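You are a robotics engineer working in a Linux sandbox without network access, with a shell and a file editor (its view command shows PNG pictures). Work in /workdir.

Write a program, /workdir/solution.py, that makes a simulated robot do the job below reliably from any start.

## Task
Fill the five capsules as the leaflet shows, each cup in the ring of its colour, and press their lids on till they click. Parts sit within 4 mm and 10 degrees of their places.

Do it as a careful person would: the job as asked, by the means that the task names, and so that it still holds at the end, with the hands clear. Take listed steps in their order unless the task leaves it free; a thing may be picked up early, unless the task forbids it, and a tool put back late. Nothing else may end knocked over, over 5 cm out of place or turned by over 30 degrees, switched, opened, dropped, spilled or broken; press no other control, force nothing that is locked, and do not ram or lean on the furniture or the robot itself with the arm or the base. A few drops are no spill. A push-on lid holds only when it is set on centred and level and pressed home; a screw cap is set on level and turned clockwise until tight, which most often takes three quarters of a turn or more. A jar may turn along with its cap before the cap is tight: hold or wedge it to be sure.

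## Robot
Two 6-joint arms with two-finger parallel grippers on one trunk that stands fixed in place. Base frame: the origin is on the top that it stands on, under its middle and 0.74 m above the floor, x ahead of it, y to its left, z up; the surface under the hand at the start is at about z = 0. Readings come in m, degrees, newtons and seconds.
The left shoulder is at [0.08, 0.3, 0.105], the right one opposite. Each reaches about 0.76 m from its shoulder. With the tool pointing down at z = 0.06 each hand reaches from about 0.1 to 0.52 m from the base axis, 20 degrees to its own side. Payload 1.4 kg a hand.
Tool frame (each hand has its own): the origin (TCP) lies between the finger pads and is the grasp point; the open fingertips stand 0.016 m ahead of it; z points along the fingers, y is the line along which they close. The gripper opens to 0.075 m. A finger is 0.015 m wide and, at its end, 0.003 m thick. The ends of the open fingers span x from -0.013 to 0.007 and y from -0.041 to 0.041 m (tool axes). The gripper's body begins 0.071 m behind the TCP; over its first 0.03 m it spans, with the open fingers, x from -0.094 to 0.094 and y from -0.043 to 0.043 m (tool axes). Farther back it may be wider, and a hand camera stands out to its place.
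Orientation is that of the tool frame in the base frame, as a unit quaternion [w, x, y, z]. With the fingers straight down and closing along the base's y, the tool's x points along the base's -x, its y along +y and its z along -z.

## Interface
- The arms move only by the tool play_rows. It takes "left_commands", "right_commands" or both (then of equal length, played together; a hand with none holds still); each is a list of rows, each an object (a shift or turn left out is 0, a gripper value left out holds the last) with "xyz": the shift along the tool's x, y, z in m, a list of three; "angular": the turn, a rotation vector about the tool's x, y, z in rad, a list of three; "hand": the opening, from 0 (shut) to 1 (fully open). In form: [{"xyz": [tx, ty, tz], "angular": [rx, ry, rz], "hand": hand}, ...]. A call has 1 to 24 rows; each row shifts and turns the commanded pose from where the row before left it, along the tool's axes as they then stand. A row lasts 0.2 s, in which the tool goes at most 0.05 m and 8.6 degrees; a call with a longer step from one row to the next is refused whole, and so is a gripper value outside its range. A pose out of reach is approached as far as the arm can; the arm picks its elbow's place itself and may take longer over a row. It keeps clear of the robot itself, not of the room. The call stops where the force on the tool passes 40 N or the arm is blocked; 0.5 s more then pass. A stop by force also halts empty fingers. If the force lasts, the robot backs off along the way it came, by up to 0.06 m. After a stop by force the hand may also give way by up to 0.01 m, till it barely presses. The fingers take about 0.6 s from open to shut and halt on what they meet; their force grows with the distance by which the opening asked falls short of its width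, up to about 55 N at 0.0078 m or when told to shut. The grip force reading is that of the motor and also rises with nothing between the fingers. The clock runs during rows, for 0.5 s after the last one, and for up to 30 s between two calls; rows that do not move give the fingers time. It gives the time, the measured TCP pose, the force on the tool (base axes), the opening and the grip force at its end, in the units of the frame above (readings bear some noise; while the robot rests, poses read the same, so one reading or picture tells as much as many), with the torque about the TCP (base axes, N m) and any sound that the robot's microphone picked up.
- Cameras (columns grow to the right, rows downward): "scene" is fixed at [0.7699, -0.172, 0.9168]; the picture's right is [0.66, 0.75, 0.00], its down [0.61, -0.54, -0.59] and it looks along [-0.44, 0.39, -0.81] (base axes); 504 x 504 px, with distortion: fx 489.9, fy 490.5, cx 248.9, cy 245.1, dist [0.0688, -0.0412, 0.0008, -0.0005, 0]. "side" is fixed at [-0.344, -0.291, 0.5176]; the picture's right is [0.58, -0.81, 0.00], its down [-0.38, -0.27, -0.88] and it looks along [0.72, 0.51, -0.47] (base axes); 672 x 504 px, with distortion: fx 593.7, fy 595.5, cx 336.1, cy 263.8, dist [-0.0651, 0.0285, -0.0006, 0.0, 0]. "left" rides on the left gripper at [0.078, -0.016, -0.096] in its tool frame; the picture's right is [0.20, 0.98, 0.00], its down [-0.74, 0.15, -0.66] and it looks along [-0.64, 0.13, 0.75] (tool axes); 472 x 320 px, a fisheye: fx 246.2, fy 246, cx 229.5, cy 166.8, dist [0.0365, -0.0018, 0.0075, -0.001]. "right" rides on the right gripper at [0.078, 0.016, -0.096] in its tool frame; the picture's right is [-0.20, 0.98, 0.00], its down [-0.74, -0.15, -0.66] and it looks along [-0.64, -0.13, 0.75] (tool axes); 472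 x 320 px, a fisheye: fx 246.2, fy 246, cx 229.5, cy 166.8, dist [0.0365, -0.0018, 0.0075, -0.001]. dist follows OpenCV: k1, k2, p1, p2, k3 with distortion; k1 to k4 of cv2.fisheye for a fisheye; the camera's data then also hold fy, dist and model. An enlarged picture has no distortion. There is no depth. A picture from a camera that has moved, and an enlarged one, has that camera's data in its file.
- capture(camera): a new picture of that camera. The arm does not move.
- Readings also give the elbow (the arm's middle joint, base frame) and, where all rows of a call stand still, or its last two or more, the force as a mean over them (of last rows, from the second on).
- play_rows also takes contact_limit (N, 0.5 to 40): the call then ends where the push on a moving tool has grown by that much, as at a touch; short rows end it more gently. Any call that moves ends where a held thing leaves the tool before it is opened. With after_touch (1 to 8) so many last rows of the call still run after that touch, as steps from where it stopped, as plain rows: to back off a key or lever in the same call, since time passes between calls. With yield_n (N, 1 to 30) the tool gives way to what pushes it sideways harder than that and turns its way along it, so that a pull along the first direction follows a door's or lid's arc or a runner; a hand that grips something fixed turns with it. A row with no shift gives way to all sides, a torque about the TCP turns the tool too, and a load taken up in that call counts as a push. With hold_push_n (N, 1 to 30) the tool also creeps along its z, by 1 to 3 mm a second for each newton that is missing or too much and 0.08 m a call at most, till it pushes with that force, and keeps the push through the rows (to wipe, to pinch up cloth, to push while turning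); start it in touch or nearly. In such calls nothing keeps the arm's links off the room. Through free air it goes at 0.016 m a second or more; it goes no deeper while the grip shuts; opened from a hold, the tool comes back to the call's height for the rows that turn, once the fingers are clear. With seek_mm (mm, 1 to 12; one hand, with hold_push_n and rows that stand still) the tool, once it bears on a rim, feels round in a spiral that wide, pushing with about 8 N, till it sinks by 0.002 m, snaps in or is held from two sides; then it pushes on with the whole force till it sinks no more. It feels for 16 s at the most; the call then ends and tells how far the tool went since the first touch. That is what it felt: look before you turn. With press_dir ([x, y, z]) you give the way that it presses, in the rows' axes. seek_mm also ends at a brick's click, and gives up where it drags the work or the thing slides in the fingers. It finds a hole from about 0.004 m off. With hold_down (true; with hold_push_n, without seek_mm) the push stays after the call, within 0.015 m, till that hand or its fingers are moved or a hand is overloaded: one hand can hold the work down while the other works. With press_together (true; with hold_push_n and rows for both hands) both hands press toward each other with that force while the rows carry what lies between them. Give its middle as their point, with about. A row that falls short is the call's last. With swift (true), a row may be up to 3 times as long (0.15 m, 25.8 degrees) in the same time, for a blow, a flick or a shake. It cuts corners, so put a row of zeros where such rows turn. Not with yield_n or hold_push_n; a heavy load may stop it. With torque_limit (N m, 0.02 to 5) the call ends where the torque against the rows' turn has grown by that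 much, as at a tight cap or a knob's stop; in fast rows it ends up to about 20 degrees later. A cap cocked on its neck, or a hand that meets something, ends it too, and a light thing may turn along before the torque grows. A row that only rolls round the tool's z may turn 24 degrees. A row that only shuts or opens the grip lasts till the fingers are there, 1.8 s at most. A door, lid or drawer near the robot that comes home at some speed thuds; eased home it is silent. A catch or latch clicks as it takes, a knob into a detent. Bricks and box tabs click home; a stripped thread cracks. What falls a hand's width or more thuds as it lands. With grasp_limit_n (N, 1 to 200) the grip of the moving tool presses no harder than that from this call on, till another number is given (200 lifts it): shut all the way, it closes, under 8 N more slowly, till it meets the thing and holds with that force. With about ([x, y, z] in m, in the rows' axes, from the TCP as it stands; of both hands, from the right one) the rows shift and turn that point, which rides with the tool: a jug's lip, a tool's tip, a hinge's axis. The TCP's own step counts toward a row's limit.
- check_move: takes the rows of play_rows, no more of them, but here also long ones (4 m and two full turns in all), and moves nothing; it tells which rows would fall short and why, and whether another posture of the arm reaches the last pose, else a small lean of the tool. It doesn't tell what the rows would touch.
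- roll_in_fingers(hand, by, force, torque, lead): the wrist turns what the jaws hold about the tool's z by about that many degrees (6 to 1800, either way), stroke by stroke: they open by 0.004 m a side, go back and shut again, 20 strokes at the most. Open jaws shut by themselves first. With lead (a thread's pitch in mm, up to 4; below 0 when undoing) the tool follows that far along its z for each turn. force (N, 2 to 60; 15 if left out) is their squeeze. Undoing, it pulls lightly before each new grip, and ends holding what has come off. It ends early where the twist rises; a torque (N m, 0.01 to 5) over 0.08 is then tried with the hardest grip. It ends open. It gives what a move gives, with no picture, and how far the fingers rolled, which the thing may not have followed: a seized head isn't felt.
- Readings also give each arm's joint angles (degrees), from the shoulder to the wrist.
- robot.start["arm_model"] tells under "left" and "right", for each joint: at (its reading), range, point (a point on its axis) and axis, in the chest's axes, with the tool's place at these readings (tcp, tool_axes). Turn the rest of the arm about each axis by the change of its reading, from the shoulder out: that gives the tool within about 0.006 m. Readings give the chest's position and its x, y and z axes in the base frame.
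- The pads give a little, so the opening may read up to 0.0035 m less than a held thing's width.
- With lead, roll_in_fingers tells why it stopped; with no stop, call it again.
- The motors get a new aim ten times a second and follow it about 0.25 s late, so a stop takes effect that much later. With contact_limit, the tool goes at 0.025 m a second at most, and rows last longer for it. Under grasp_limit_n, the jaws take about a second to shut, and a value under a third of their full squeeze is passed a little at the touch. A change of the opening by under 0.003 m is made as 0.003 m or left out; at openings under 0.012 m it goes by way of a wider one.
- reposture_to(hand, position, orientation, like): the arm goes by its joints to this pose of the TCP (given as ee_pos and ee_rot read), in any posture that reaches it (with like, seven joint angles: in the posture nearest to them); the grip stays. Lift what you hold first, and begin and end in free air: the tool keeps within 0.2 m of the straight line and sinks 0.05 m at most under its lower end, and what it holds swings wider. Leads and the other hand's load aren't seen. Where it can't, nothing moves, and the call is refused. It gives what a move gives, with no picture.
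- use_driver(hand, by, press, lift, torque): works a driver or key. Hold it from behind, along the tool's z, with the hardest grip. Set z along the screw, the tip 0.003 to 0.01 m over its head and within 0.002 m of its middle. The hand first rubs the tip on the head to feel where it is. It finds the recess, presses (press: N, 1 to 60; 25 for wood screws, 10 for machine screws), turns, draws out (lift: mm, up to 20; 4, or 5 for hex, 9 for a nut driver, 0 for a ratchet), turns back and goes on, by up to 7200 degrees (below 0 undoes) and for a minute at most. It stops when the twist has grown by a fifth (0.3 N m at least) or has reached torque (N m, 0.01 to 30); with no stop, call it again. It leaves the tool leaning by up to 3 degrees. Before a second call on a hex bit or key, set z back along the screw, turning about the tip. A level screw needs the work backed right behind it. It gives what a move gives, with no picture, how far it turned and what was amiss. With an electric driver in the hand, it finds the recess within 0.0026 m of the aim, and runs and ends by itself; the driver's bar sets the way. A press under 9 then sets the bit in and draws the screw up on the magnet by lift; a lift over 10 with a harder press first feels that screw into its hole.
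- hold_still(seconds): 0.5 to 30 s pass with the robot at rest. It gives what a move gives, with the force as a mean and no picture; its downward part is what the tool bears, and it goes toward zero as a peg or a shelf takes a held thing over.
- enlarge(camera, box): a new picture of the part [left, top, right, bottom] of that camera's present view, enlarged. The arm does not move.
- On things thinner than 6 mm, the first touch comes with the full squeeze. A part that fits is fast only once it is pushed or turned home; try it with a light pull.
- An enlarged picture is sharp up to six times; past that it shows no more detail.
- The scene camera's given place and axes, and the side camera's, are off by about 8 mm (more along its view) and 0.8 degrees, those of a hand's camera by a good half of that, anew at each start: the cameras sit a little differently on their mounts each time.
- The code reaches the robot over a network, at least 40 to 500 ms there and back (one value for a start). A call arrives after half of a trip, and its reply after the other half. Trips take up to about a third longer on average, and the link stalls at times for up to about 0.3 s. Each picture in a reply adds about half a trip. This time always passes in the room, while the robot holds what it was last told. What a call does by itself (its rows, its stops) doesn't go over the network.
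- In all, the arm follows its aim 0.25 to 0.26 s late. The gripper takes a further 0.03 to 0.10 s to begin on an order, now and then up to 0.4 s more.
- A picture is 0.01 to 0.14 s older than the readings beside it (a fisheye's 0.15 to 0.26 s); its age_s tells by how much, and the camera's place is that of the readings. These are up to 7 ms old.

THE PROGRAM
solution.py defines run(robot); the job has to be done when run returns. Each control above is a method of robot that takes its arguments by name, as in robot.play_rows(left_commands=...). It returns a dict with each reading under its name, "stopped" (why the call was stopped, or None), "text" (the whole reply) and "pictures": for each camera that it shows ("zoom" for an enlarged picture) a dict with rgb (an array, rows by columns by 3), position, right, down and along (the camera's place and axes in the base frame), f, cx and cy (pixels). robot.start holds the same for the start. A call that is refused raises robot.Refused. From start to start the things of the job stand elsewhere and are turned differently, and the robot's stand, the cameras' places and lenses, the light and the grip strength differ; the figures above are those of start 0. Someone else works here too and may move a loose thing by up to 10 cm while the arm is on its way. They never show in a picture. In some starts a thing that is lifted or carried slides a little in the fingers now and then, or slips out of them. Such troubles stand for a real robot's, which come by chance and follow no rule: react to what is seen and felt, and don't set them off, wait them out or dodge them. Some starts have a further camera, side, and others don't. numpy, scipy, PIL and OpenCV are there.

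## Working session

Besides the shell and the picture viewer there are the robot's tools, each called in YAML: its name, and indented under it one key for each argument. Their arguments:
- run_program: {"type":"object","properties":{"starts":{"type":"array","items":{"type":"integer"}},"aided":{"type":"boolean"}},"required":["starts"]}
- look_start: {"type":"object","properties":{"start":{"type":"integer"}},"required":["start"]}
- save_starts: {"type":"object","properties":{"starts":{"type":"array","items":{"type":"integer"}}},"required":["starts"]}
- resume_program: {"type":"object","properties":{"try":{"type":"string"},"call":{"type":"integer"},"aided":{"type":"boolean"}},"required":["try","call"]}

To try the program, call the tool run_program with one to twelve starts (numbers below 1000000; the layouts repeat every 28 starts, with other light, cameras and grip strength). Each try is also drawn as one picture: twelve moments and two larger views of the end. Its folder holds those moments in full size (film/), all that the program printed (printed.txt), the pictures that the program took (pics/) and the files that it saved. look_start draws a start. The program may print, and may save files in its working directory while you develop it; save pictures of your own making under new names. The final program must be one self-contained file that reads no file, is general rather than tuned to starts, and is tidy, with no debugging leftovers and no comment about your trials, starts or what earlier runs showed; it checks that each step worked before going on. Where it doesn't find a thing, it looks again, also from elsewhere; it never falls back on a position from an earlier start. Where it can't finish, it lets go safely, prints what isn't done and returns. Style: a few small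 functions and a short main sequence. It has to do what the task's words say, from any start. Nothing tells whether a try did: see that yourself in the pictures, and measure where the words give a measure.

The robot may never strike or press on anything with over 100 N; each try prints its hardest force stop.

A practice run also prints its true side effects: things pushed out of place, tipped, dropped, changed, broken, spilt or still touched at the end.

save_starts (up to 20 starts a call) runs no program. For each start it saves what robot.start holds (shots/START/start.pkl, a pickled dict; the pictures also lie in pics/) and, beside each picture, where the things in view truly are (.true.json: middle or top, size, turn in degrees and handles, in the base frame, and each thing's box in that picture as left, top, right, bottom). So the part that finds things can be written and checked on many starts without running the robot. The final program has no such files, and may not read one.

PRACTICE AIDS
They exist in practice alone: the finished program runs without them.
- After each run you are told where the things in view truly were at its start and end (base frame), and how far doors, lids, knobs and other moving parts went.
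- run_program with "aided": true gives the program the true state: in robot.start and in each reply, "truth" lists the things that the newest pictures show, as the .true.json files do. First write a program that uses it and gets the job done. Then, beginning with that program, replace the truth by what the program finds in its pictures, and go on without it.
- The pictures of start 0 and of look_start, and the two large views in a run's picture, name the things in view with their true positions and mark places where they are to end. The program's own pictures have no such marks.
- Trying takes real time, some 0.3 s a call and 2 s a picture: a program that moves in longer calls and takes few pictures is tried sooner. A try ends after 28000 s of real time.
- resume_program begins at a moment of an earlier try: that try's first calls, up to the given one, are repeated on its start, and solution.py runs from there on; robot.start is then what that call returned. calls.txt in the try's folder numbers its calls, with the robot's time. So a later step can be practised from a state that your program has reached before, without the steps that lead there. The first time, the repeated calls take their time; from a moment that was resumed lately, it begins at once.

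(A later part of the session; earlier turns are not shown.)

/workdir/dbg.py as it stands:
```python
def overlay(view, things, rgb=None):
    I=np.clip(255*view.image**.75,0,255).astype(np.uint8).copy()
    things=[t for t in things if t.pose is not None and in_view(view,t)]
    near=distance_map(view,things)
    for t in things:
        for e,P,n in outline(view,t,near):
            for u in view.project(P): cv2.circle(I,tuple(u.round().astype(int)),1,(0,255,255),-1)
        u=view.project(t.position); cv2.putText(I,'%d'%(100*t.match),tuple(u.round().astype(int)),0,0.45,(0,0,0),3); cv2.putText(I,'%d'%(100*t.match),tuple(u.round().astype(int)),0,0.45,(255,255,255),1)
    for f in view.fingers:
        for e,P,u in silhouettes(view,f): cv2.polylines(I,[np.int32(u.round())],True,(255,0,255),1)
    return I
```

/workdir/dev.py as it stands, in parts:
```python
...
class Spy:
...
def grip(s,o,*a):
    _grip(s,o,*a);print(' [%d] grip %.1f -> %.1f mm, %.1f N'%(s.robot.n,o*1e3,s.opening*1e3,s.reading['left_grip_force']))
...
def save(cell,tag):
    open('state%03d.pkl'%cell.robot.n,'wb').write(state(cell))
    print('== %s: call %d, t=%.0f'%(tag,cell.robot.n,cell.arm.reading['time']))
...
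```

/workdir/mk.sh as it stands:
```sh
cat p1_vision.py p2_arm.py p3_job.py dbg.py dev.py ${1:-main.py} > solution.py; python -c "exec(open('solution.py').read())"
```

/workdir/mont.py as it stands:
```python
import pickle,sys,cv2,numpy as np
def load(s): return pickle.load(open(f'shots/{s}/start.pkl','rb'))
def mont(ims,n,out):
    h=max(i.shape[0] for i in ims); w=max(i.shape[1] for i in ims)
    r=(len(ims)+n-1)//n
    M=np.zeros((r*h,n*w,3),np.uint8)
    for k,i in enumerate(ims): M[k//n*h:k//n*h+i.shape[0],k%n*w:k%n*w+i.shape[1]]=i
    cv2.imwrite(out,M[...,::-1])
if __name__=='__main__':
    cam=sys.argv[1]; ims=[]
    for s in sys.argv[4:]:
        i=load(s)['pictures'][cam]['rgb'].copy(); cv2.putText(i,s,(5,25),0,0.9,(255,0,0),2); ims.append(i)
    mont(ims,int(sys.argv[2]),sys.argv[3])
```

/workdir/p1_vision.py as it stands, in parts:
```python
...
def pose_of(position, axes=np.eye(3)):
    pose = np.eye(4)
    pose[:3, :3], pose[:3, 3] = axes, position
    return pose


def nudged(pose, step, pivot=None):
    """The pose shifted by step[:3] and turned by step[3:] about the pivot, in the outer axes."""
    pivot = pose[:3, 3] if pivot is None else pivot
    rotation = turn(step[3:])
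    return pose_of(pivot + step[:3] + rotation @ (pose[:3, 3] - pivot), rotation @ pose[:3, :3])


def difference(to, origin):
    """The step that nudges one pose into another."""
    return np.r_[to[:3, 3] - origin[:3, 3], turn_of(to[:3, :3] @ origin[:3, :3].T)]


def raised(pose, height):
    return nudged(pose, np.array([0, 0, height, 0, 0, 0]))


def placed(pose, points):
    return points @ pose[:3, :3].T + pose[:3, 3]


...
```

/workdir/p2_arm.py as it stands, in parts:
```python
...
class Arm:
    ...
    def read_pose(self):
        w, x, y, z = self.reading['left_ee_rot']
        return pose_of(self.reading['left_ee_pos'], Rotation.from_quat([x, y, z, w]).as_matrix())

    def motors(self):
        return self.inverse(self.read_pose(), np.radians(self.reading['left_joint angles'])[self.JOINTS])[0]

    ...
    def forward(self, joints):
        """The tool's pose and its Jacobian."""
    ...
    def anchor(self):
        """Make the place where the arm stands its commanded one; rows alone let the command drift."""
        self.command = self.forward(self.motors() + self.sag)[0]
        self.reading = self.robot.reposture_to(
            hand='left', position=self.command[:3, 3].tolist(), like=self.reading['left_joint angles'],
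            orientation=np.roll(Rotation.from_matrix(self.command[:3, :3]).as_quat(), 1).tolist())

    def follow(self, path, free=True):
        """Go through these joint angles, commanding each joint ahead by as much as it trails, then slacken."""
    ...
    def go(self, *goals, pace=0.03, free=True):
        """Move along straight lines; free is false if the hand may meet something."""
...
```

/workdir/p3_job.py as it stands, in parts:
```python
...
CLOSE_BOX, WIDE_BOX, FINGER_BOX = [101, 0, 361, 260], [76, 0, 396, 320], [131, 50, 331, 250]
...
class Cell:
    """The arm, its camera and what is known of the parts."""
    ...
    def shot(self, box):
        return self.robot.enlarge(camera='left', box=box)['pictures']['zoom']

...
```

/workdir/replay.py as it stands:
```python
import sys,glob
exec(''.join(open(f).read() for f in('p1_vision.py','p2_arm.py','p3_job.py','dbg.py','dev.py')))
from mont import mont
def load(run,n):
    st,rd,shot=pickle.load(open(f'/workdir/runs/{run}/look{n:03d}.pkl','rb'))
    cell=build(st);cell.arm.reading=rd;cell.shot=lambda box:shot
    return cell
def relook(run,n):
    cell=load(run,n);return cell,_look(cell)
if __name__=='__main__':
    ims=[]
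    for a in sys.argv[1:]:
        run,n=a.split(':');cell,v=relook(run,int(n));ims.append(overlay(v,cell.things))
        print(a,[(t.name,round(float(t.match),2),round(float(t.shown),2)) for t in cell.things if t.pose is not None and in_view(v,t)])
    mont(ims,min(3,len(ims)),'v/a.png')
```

View /workdir/v/a.png

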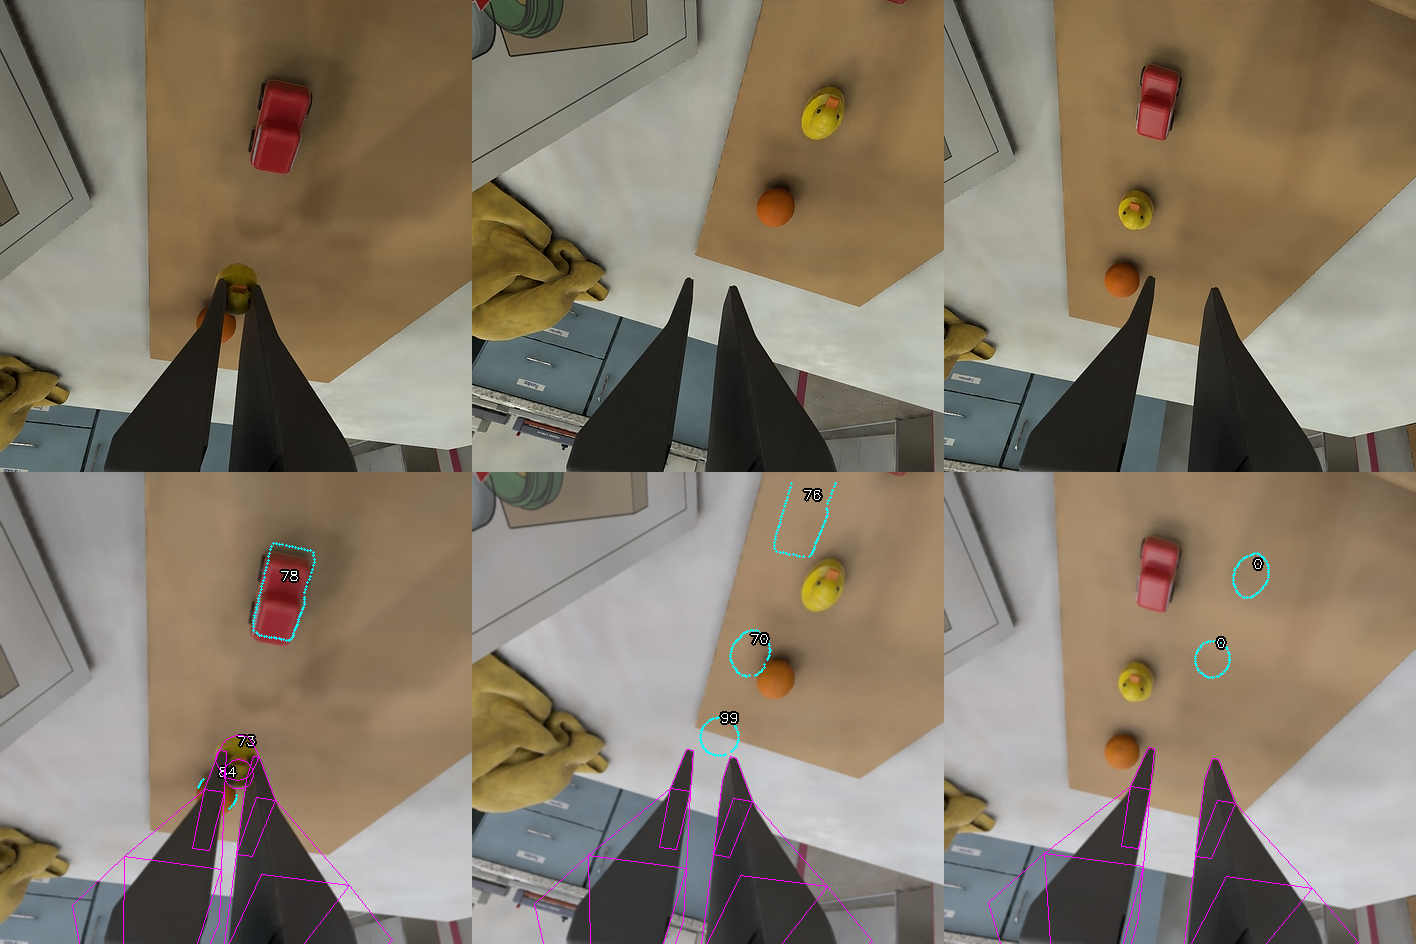

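```bash
cd /workdir && ls runs/022_start1/pics | tail -32 | grep png | tr '\n' ' '; python - <<'EOF'
import glob,cv2,json,numpy as np
from mont import mont
fs=sorted(glob.glob('runs/022_start1/pics/*.png'))[-8:]
ims=[]
for f in fs:
    I=cv2.imread(f)[...,::-1].copy()
    if 'scene' in f: I=I[200:436,230:466]
    I=cv2.resize(I,(360,360));cv2.putText(I,f.split('/')[-1],(5,20),0,.6,(255,255,0),2);ims.append(I)
    d=json.load(open(f[:-4]+'.json'));print(f[-14:],{k:d[k] for k in d if k in('position','age_s','time_s','time')})
mont(ims,4,'v/a.png')
EOF
```

```text
807_scene.png 810_scene.png 811_zoom.png 812_scene.png 816_zoom.png 822_zoom.png 824_zoom.png 830_zoom.png 832_zoom.png 835_zoom.png 838_zoom.png 839_scene.png 842_scene.png 843_zoom.png 844_scene.png 848_zoom.png s/832_zoom.png {'position': [0.483, 0.1784, 0.0962], 'age_s': 0.251}
s/835_zoom.png {'position': [0.4912, 0.1746, 0.1156], 'age_s': 0.239}
s/838_zoom.png {'position': [0.4907, 0.1751, 0.1184], 'age_s': 0.23}
/839_scene.png {'position': [0.9758, -0.0719, 0.7957], 'age_s': 0.021}
/842_scene.png {'position': [0.9758, -0.0719, 0.7957], 'age_s': 0.054}
s/843_zoom.png {'position': [0.5013, 0.1755, 0.1503], 'age_s': 0.224}
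/844_scene.png {'position': [0.9758, -0.0719, 0.7957], 'age_s': 0.025}
s/848_zoom.png {'position': [0.4869, 0.1763, 0.2], 'age_s': 0.24}
```

View /workdir/v/a.png

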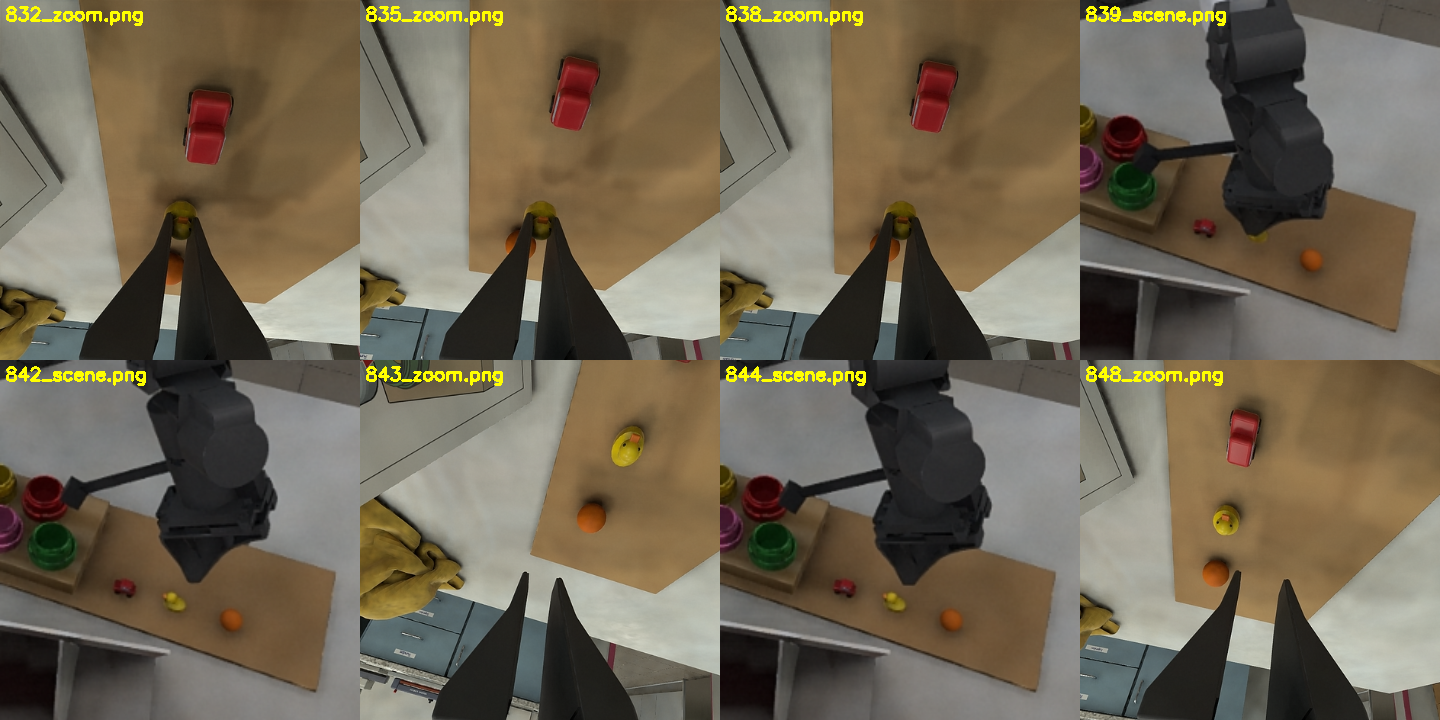

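```bash
cd /workdir && cat > t9.py <<'EOF'
from replay import *
import json
ims=[]
for n,f in((797,'839'),(802,'842')):
    c=load('022_start1',n);a=c.arm;d=json.load(open('runs/022_start1/pics/%s_scene.json'%f));I=cv2.imread('runs/022_start1/pics/%s_scene.png'%f)[...,::-1].copy()
    I=cv2.resize(I,None,fx=2,fy=2,interpolation=cv2.INTER_CUBIC);A=np.array([d['right'],d['down'],d['along']])
    q=np.radians(a.reading['left_joint angles'])[a.JOINTS];chain=np.eye(4);P=[]
    for axis,point,angle in zip(a.axes,a.points,q-a.rest):
        P.append(placed(chain,point));chain=chain@nudged(np.eye(4),np.r_[0,0,0,axis*angle],point)
    T=a.read_pose();P+=[placed(T,np.array([0,0,.016])),c.shot(0)['position'],np.array([.549,.269,.017])];print(np.array(P)*1e3,a.forward(q)[0][:3,3]*1e3)
    for p in P:
        l=A@(np.array(p)-d['position']);u=(l[:2]/l[2]*d['f']+[d['cx'],d['cy']])*2;cv2.circle(I,tuple(u.astype(int)),4,(0,255,255),-1)
    ims.append(I[100:800,250:950])
mont(ims,2,'v/a.png')
EOF
python t9.py
```

```text
[[ 60.1 299.9  64.2]
 [ 80.  297.7 105.1]
 [295.9 275.1 255.4]
 [543.4 249.1 296. ]
 [592.6 244.  228.2]
 [559.4 257.4 189.2]
 [552.1 267.9  36.5]
 [490.7 175.1 118.4]
 [549.  269.   17. ]] [549.6 263.6  51.4]
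[[ 60.1 299.9  64.2]
 [ 80.  297.8 105.1]
 [313.4 274.2 226.2]
 [545.1 250.6 323. ]
 [597.  245.4 257.2]
 [565.3 258.3 216.8]
 [563.8 267.5  63.6]
 [501.3 175.5 150.3]
 [549.  269.   17. ]] [560.7 263.5  78.7]
```

View /workdir/v/a.png

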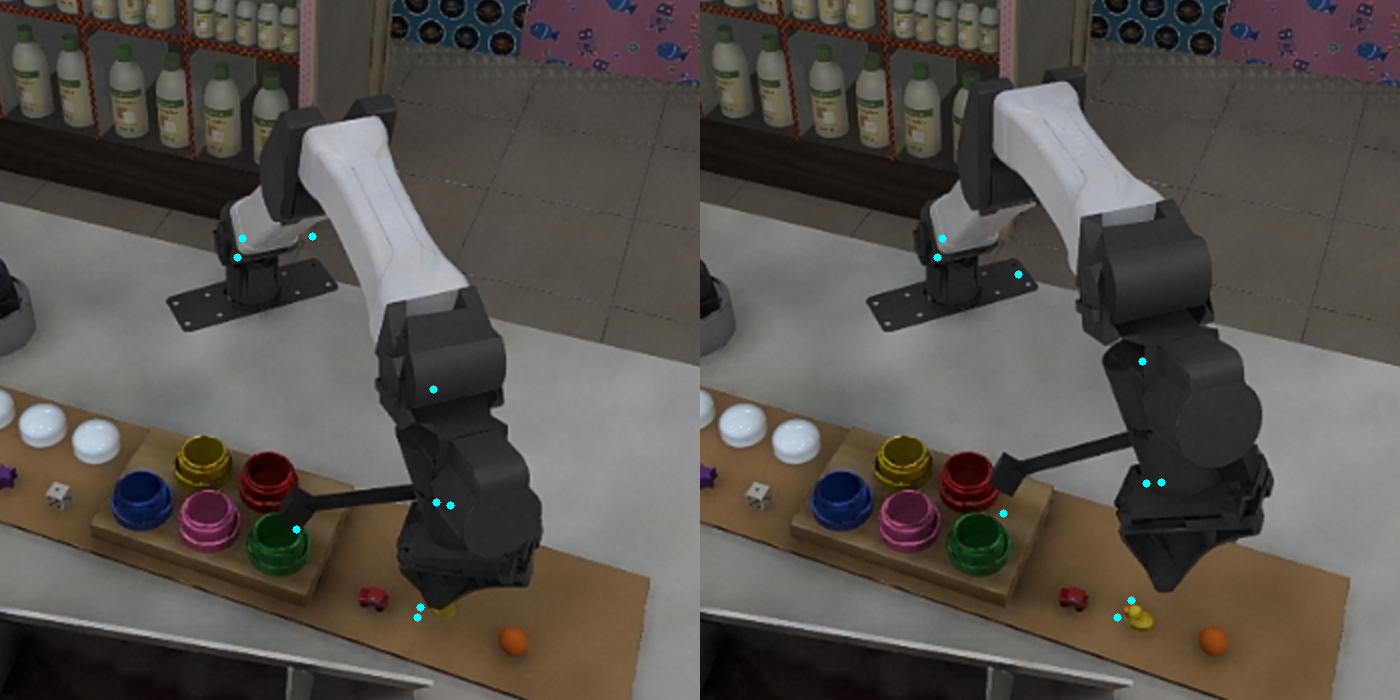

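```bash
cd /workdir && cat > main.py <<'EOF'
from PIL import Image
def run(robot):
    cell=Cell(Spy(robot));arm=cell.arm;ims=[]
    g=arm.forward(np.radians([6.0,55.3,39.2,77.5,106.2,48.0]))[0]
    arm.go(pose_of([.45,.29,.13],g[:3,:3]),raised(g,.0));arm.grip(.014)
    def shot(tag):
        s=cell.shot(CLOSE_BOX);c=robot.capture(camera='scene')['pictures']['scene']['rgb']
        print(tag,arm.reading['left_ee_pos'],arm.reading['left_ee_rot'],arm.reading['left_joint angles'],arm.reading['stopped'],[l for l in arm.reading['text'].split('\n') if not l.startswith(('left_','right_','chest','time'))])
        ims.append(np.vstack([cv2.resize(s['rgb'],(260,260)),cv2.resize(c[60:400,130:470],(260,260))]))
    shot(0)
    for h in(.012,.02,.028,.036): arm.go(raised(g,h),pace=.012);shot(h)
    arm.go(g);shot('back')
    Image.fromarray(np.hstack(ims)).save('m.png')
EOF
sh mk.sh
```

```text
(no output)
```

run_program:
  starts: [1]

```text
start 1: the program ran to its end; ended at 22 s after 19 calls; force stops 0; side effects: none; picture: runs/023_start1/film.png
truly, at the start (base frame, m): capsule holder middle [0.368, 0.141, 0.024], turned -135.0 degrees; green capsule cup middle [0.54, 0.367, 0.021], turned -135.0 degrees; toy duck middle [0.549, 0.269, 0.017], turned -135.0 degrees; pink capsule cup middle [0.637, 0.357, 0.021], turned -135.0 degrees; toy die middle [0.284, 0.004, 0.015], turned -135.0 degrees; blue capsule cup middle [0.583, 0.411, 0.021], turned -135.0 degrees; toy car middle [0.506, 0.226, 0.014], turned -135.0 degrees; red capsule cup middle [0.452, 0.279, 0.021], turned -135.0 degrees; star eraser middle [0.241, -0.041, 0.014], turned -135.0 degrees; yellow capsule cup middle [0.496, 0.323, 0.021], turned -135.0 degrees; bouncy ball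 middle [0.593, 0.313, 0.017], turned -135.0 degrees; clear capsule lid middle [0.152, -0.128, 0.019], turned -135.0 degrees; clear capsule lid middle [0.23, 0.057, 0.019], turned -135.0 degrees; clear capsule lid middle [0.186, 0.013, 0.019], turned -135.0 degrees; clear capsule lid middle [0.142, -0.03, 0.019], turned -135.0 degrees; clear capsule lid middle [0.098, -0.074, 0.019], turned -135.0 degrees
truly, at the end (base frame, m): capsule holder middle [0.368, 0.141, 0.024], turned -135.0 degrees; green capsule cup middle [0.54, 0.367, 0.021], turned -135.0 degrees; toy duck middle [0.549, 0.269, 0.017], turned -134.0 degrees; pink capsule cup middle [0.637, 0.357, 0.021], turned -135.0 degrees; toy die middle [0.284, 0.004, 0.015], turned -135.0 degrees; blue capsule cup middle [0.583, 0.411, 0.021], turned -135.0 degrees; toy car middle [0.506, 0.226, 0.014], turned -135.0 degrees; red capsule cup middle [0.452, 0.279, 0.021], turned -135.0 degrees; star eraser middle [0.241, -0.041, 0.014], turned -135.0 degrees; yellow capsule cup middle [0.496, 0.323, 0.021], turned -135.0 degrees; bouncy ball middle [0.593, 0.313, 0.017], turned -135.0 degrees; clear capsule lid middle [0.152, -0.128, 0.019], turned -135.0 degrees; clear capsule lid middle [0.23, 0.057, 0.019], turned -135.0 degrees; clear capsule lid middle [0.186, 0.013, 0.019], turned -135.0 degrees; clear capsule lid middle [0.142, -0.03, 0.019], turned -135.0 degrees; clear capsule lid middle [0.098, -0.074, 0.019], turned -135.0 degrees
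 [2] grip 14.0 -> 14.0 mm, 0.0 N
0 [0.5504, 0.2629, 0.0623] [0.132, -0.364, 0.918, 0.09] [6.1, 55.0, 0.0, 37.2, 79.0, 106.2, 48.1] None ["left joints allow a turn about the tool's z of: [40.0, -70.0]"]
0.012 [0.551, 0.2643, 0.0631] [0.129, -0.364, 0.918, 0.093] [5.9, 56.4, 0.0, 34.4, 80.8, 106.3, 47.9] None ["left joints allow a turn about the tool's z of: [20.0, -70.0]"]
0.02 [0.5554, 0.2631, 0.0712] [0.134, -0.364, 0.917, 0.09] [6.0, 58.8, 0.0, 27.9, 84.2, 106.3, 47.9] None ["left joints allow a turn about the tool's z of: [10.0, -70.0]"]
0.028 [0.5518, 0.2635, 0.0674] [0.118, -0.362, 0.92, 0.097] [6.0, 63.4, 0.0, 19.8, 89.8, 106.2, 47.9] None ["left joints allow a turn about the tool's z of: [0.0, -70.0]"]
0.036 [0.5543, 0.2626, 0.0802] [0.139, -0.365, 0.917, 0.088] [6.1, 58.2, 0.0, 27.1, 85.1, 106.4, 48.1] None ["left joints allow a turn about the tool's z of: [0.0, -70.0]"]
back [0.5466, 0.2627, 0.0534] [0.128, -0.363, 0.918, 0.091] [6.1, 53.4, 0.0, 42.4, 75.9, 106.0, 48.1] None ["left joints allow a turn about the tool's z of: [170.0, -70.0]"]
```

View /workdir/runs/023_start1/m.png

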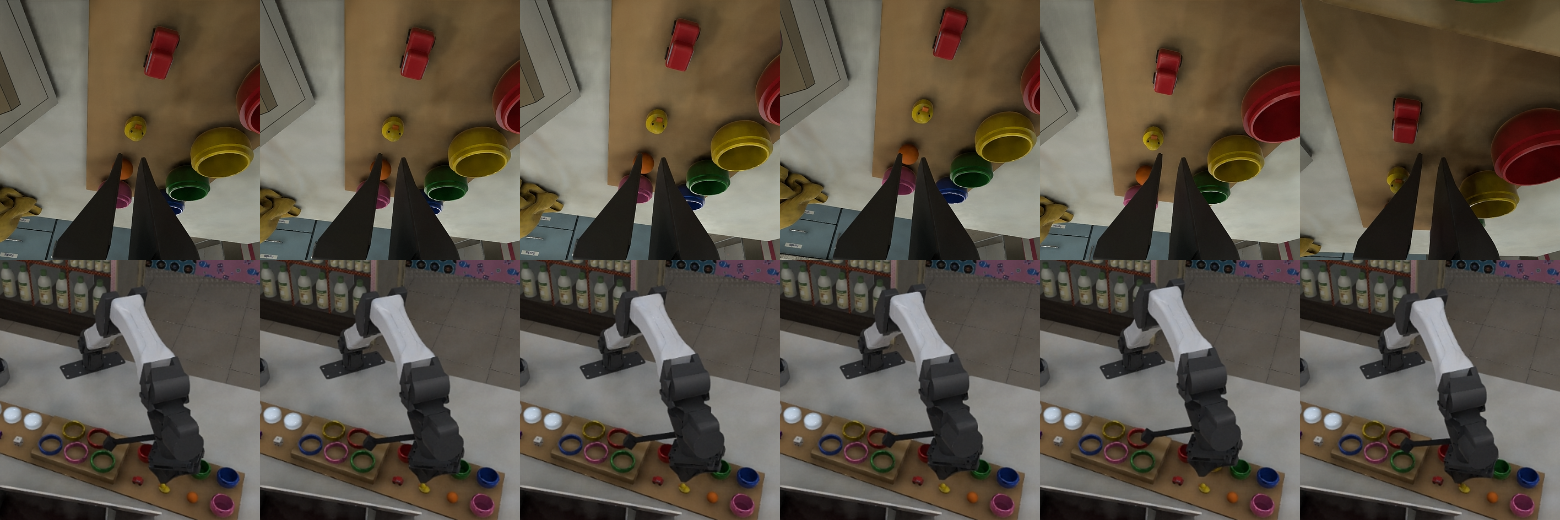

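```bash
cd /workdir && python - <<'EOF'
import glob,cv2,json,numpy as np
from mont import mont
fs=sorted(glob.glob('runs/023_start1/pics/*_scene.png'));print(fs);zs=sorted(glob.glob('runs/023_start1/pics/*_zoom.png'))
ims=[cv2.resize(cv2.imread(f)[100:360,200:460,::-1],(472,472),interpolation=cv2.INTER_CUBIC) for f in (fs[-6],fs[-2],fs[-1])]+[cv2.imread(f)[...,::-1] for f in (zs[0],zs[-2],zs[-1])]
mont(ims,3,'v/a.png')
for f in zs: d=json.load(open(f[:-4]+'.json'));print(d['position'],d['along'],d['age_s'])
EOF
cat runs/023_start1/calls.txt | tr '\n' ';'
```

```text
['runs/023_start1/pics/000_scene.png', 'runs/023_start1/pics/005_scene.png', 'runs/023_start1/pics/008_scene.png', 'runs/023_start1/pics/011_scene.png', 'runs/023_start1/pics/014_scene.png', 'runs/023_start1/pics/017_scene.png', 'runs/023_start1/pics/020_scene.png']
[0.4903, 0.1746, 0.1278] [0.4916, 0.7056, -0.5104] 0.246
[0.4913, 0.1757, 0.129] [0.4874, 0.708, -0.5111] 0.249
[0.4946, 0.175, 0.1362] [0.4943, 0.7063, -0.5067] 0.229
[0.4931, 0.1751, 0.1341] [0.4747, 0.7072, -0.524] 0.225
[0.4945, 0.1739, 0.1486] [0.5089, 0.7057, -0.493] 0.221
[0.4878, 0.1746, 0.1204] [0.4894, 0.7052, -0.513] 0.24
1 4.2 s play_rows;2 9.1 s play_rows;3 9.3 s enlarge;4 9.6 s capture;5 11.6 s play_rows;6 11.7 s enlarge;7 12.0 s capture;8 14.0 s play_rows;9 14.1 s enlarge;10 14.4 s capture;11 16.4 s play_rows;12 16.6 s enlarge;13 16.9 s capture;14 19.2 s play_rows;15 19.4 s enlarge;16 19.6 s capture;17 21.7 s play_rows;18 21.8 s enlarge;19 22.1 s capture;
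```

View /workdir/v/a.png

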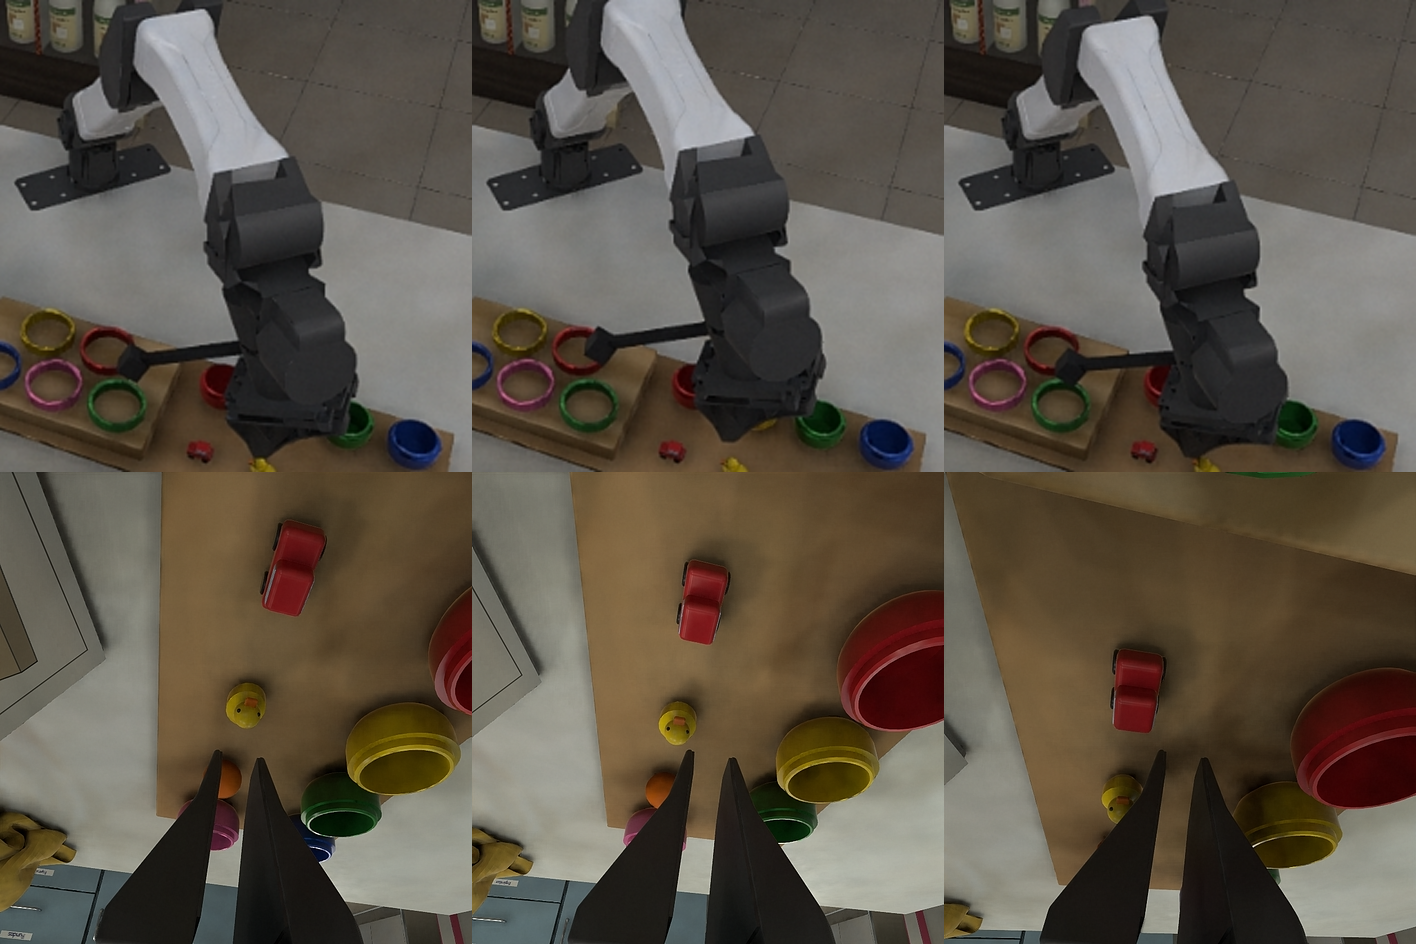

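```bash
cd /workdir && cat > main.py <<'EOF'
def run(robot):
    cell=Cell(Spy(robot));arm=cell.arm
    q=np.radians([6.0,45,55,70,106.2,48.0]);g=raised(arm.forward(q)[0],.03)
    arm.go(pose_of([.45,.29,.13],g[:3,:3]),g);arm.grip(.014);arm.anchor();q=arm.motors();print(np.degrees(q),g[:3,3])
    def pic(): return cv2.cvtColor(cell.shot(CLOSE_BOX)['rgb'],cv2.COLOR_RGB2GRAY)[:260].astype(np.float32)
    def sh(a,b): return np.array(cv2.phaseCorrelate(a,b)[0]).round(1).tolist()
    ref=pic()
    for e in(44,38,32,26,21,17,40):
        d=np.radians(e)-q[2];q1=q+d*np.array([0,-.42,1,-.58,0,0])
        arm.follow([q+(q1-q)*k/4 for k in(1,2,3,4)]);j=arm.reading['left_joint angles'][3];z=arm.reading['left_ee_pos'];a,b=pic(),pic();robot.hold_still(seconds=1);c=pic()
        arm.follow([q1+(q-q1)*k/4 for k in(1,2,3,4)]);u,v=pic(),pic();robot.hold_still(seconds=1);w=pic()
        print(e,j,z,'there',sh(a,b),sh(a,c),'back',sh(ref,u),sh(ref,v),sh(ref,w),(difference(arm.read_pose(),arm.forward(q)[0])*U)[:3]);arm.anchor()
EOF
sh mk.sh
```

```text
(no output)
```

run_program:
  starts: [1]

```text
start 1: the program ran to its end; ended at 84 s after 81 calls; force stops 0; side effects: none; picture: runs/024_start1/film.png
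truly, at the start (base frame, m): capsule holder middle [0.368, 0.141, 0.024], turned -135.0 degrees; green capsule cup middle [0.54, 0.367, 0.021], turned -135.0 degrees; toy duck middle [0.549, 0.269, 0.017], turned -135.0 degrees; pink capsule cup middle [0.637, 0.357, 0.021], turned -135.0 degrees; toy die middle [0.284, 0.004, 0.015], turned -135.0 degrees; blue capsule cup middle [0.583, 0.411, 0.021], turned -135.0 degrees; toy car middle [0.506, 0.226, 0.014], turned -135.0 degrees; red capsule cup middle [0.452, 0.279, 0.021], turned -135.0 degrees; star eraser middle [0.241, -0.041, 0.014], turned -135.0 degrees; yellow capsule cup middle [0.496, 0.323, 0.021], turned -135.0 degrees; bouncy ball middle [0.593, 0.313, 0.017], turned -135.0 degrees; clear capsule lid middle [0.152, -0.128, 0.019], turned -135.0 degrees; clear capsule lid middle [0.23, 0.057, 0.019], turned -135.0 degrees; clear capsule lid middle [0.186, 0.013, 0.019], turned -135.0 degrees; clear capsule lid middle [0.142, -0.03, 0.019], turned -135.0 degrees; clear capsule lid middle [0.098, -0.074, 0.019], turned -135.0 degrees
truly, at the end (base frame, m): capsule holder middle [0.368, 0.141, 0.024], turned -135.0 degrees; green capsule cup middle [0.54, 0.367, 0.021], turned -135.0 degrees; toy duck middle [0.549, 0.269, 0.017], turned -135.0 degrees; pink capsule cup middle [0.637, 0.357, 0.021], turned -135.0 degrees; toy die middle [0.284, 0.004, 0.015], turned -135.0 degrees; blue capsule cup middle [0.583, 0.411, 0.021], turned -135.0 degrees; toy car middle [0.506, 0.226, 0.014], turned -135.0 degrees; red capsule cup middle [0.452, 0.279, 0.021], turned -135.0 degrees; star eraser middle [0.241, -0.041, 0.014], turned -135.0 degrees; yellow capsule cup middle [0.496, 0.323, 0.021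], turned -135.0 degrees; bouncy ball middle [0.593, 0.313, 0.017], turned -135.0 degrees; clear capsule lid middle [0.152, -0.128, 0.019], turned -135.0 degrees; clear capsule lid middle [0.23, 0.057, 0.019], turned -135.0 degrees; clear capsule lid middle [0.186, 0.013, 0.019], turned -135.0 degrees; clear capsule lid middle [0.142, -0.03, 0.019], turned -135.0 degrees; clear capsule lid middle [0.098, -0.074, 0.019], turned -135.0 degrees
 [2] grip 14.0 -> 14.0 mm, 0.0 N
[  6.   46.2  44.6  78.  106.2  47.7] [0.5 0.3 0.1]
44 44.1 [0.5337, 0.2664, 0.1003] there [-0.0, -0.0] [-0.0, -0.0] back [0.2, 0.5] [0.2, 0.5] [0.2, 0.5] [0.3 0.2 0.1]
38 38.3 [0.5373, 0.2651, 0.1067] there [0.0, -0.0] [0.3, -0.2] back [-4.0, 4.7] [-4.0, 4.7] [-4.1, 4.7] [-0.6  0.5 -3.5]
32 31.4 [0.5446, 0.2647, 0.121] there [-0.0, 0.0] [-0.2, 0.3] back [-22.4, 29.8] [-22.1, 28.9] [-19.7, 26.9] [ -8.5   0.4 -14.5]
26 23.9 [0.5438, 0.2652, 0.1051] there [-17.7, 13.2] [-0.2, 0.1] back [0.1, -0.3] [-0.2, 0.0] [-0.0, -6.6] [ 1.6 -0.4  5.9]
21 21.9 [0.55, 0.2636, 0.0999] there [18.2, -16.5] [-60.0, 49.9] back [-0.0, 0.0] [-0.0, -0.3] [-14.4, 1.7] [ 0.9 -0.8 12.6]
17 14.8 [0.5651, 0.2632, 0.1251] there [-17.7, 13.5] [-0.1, -0.0] back [0.1, -0.2] [0.2, -0.2] [-2.8, -5.3] [ 1.   0.2 10.7]
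40 40.8 [0.5319, 0.2661, 0.1066] there [0.0, -0.0] [0.2, -0.2] back [-1.4, 0.8] [-1.5, 0.8] [-1.6, 0.9] [-0.6  0.7 -0.1]
```

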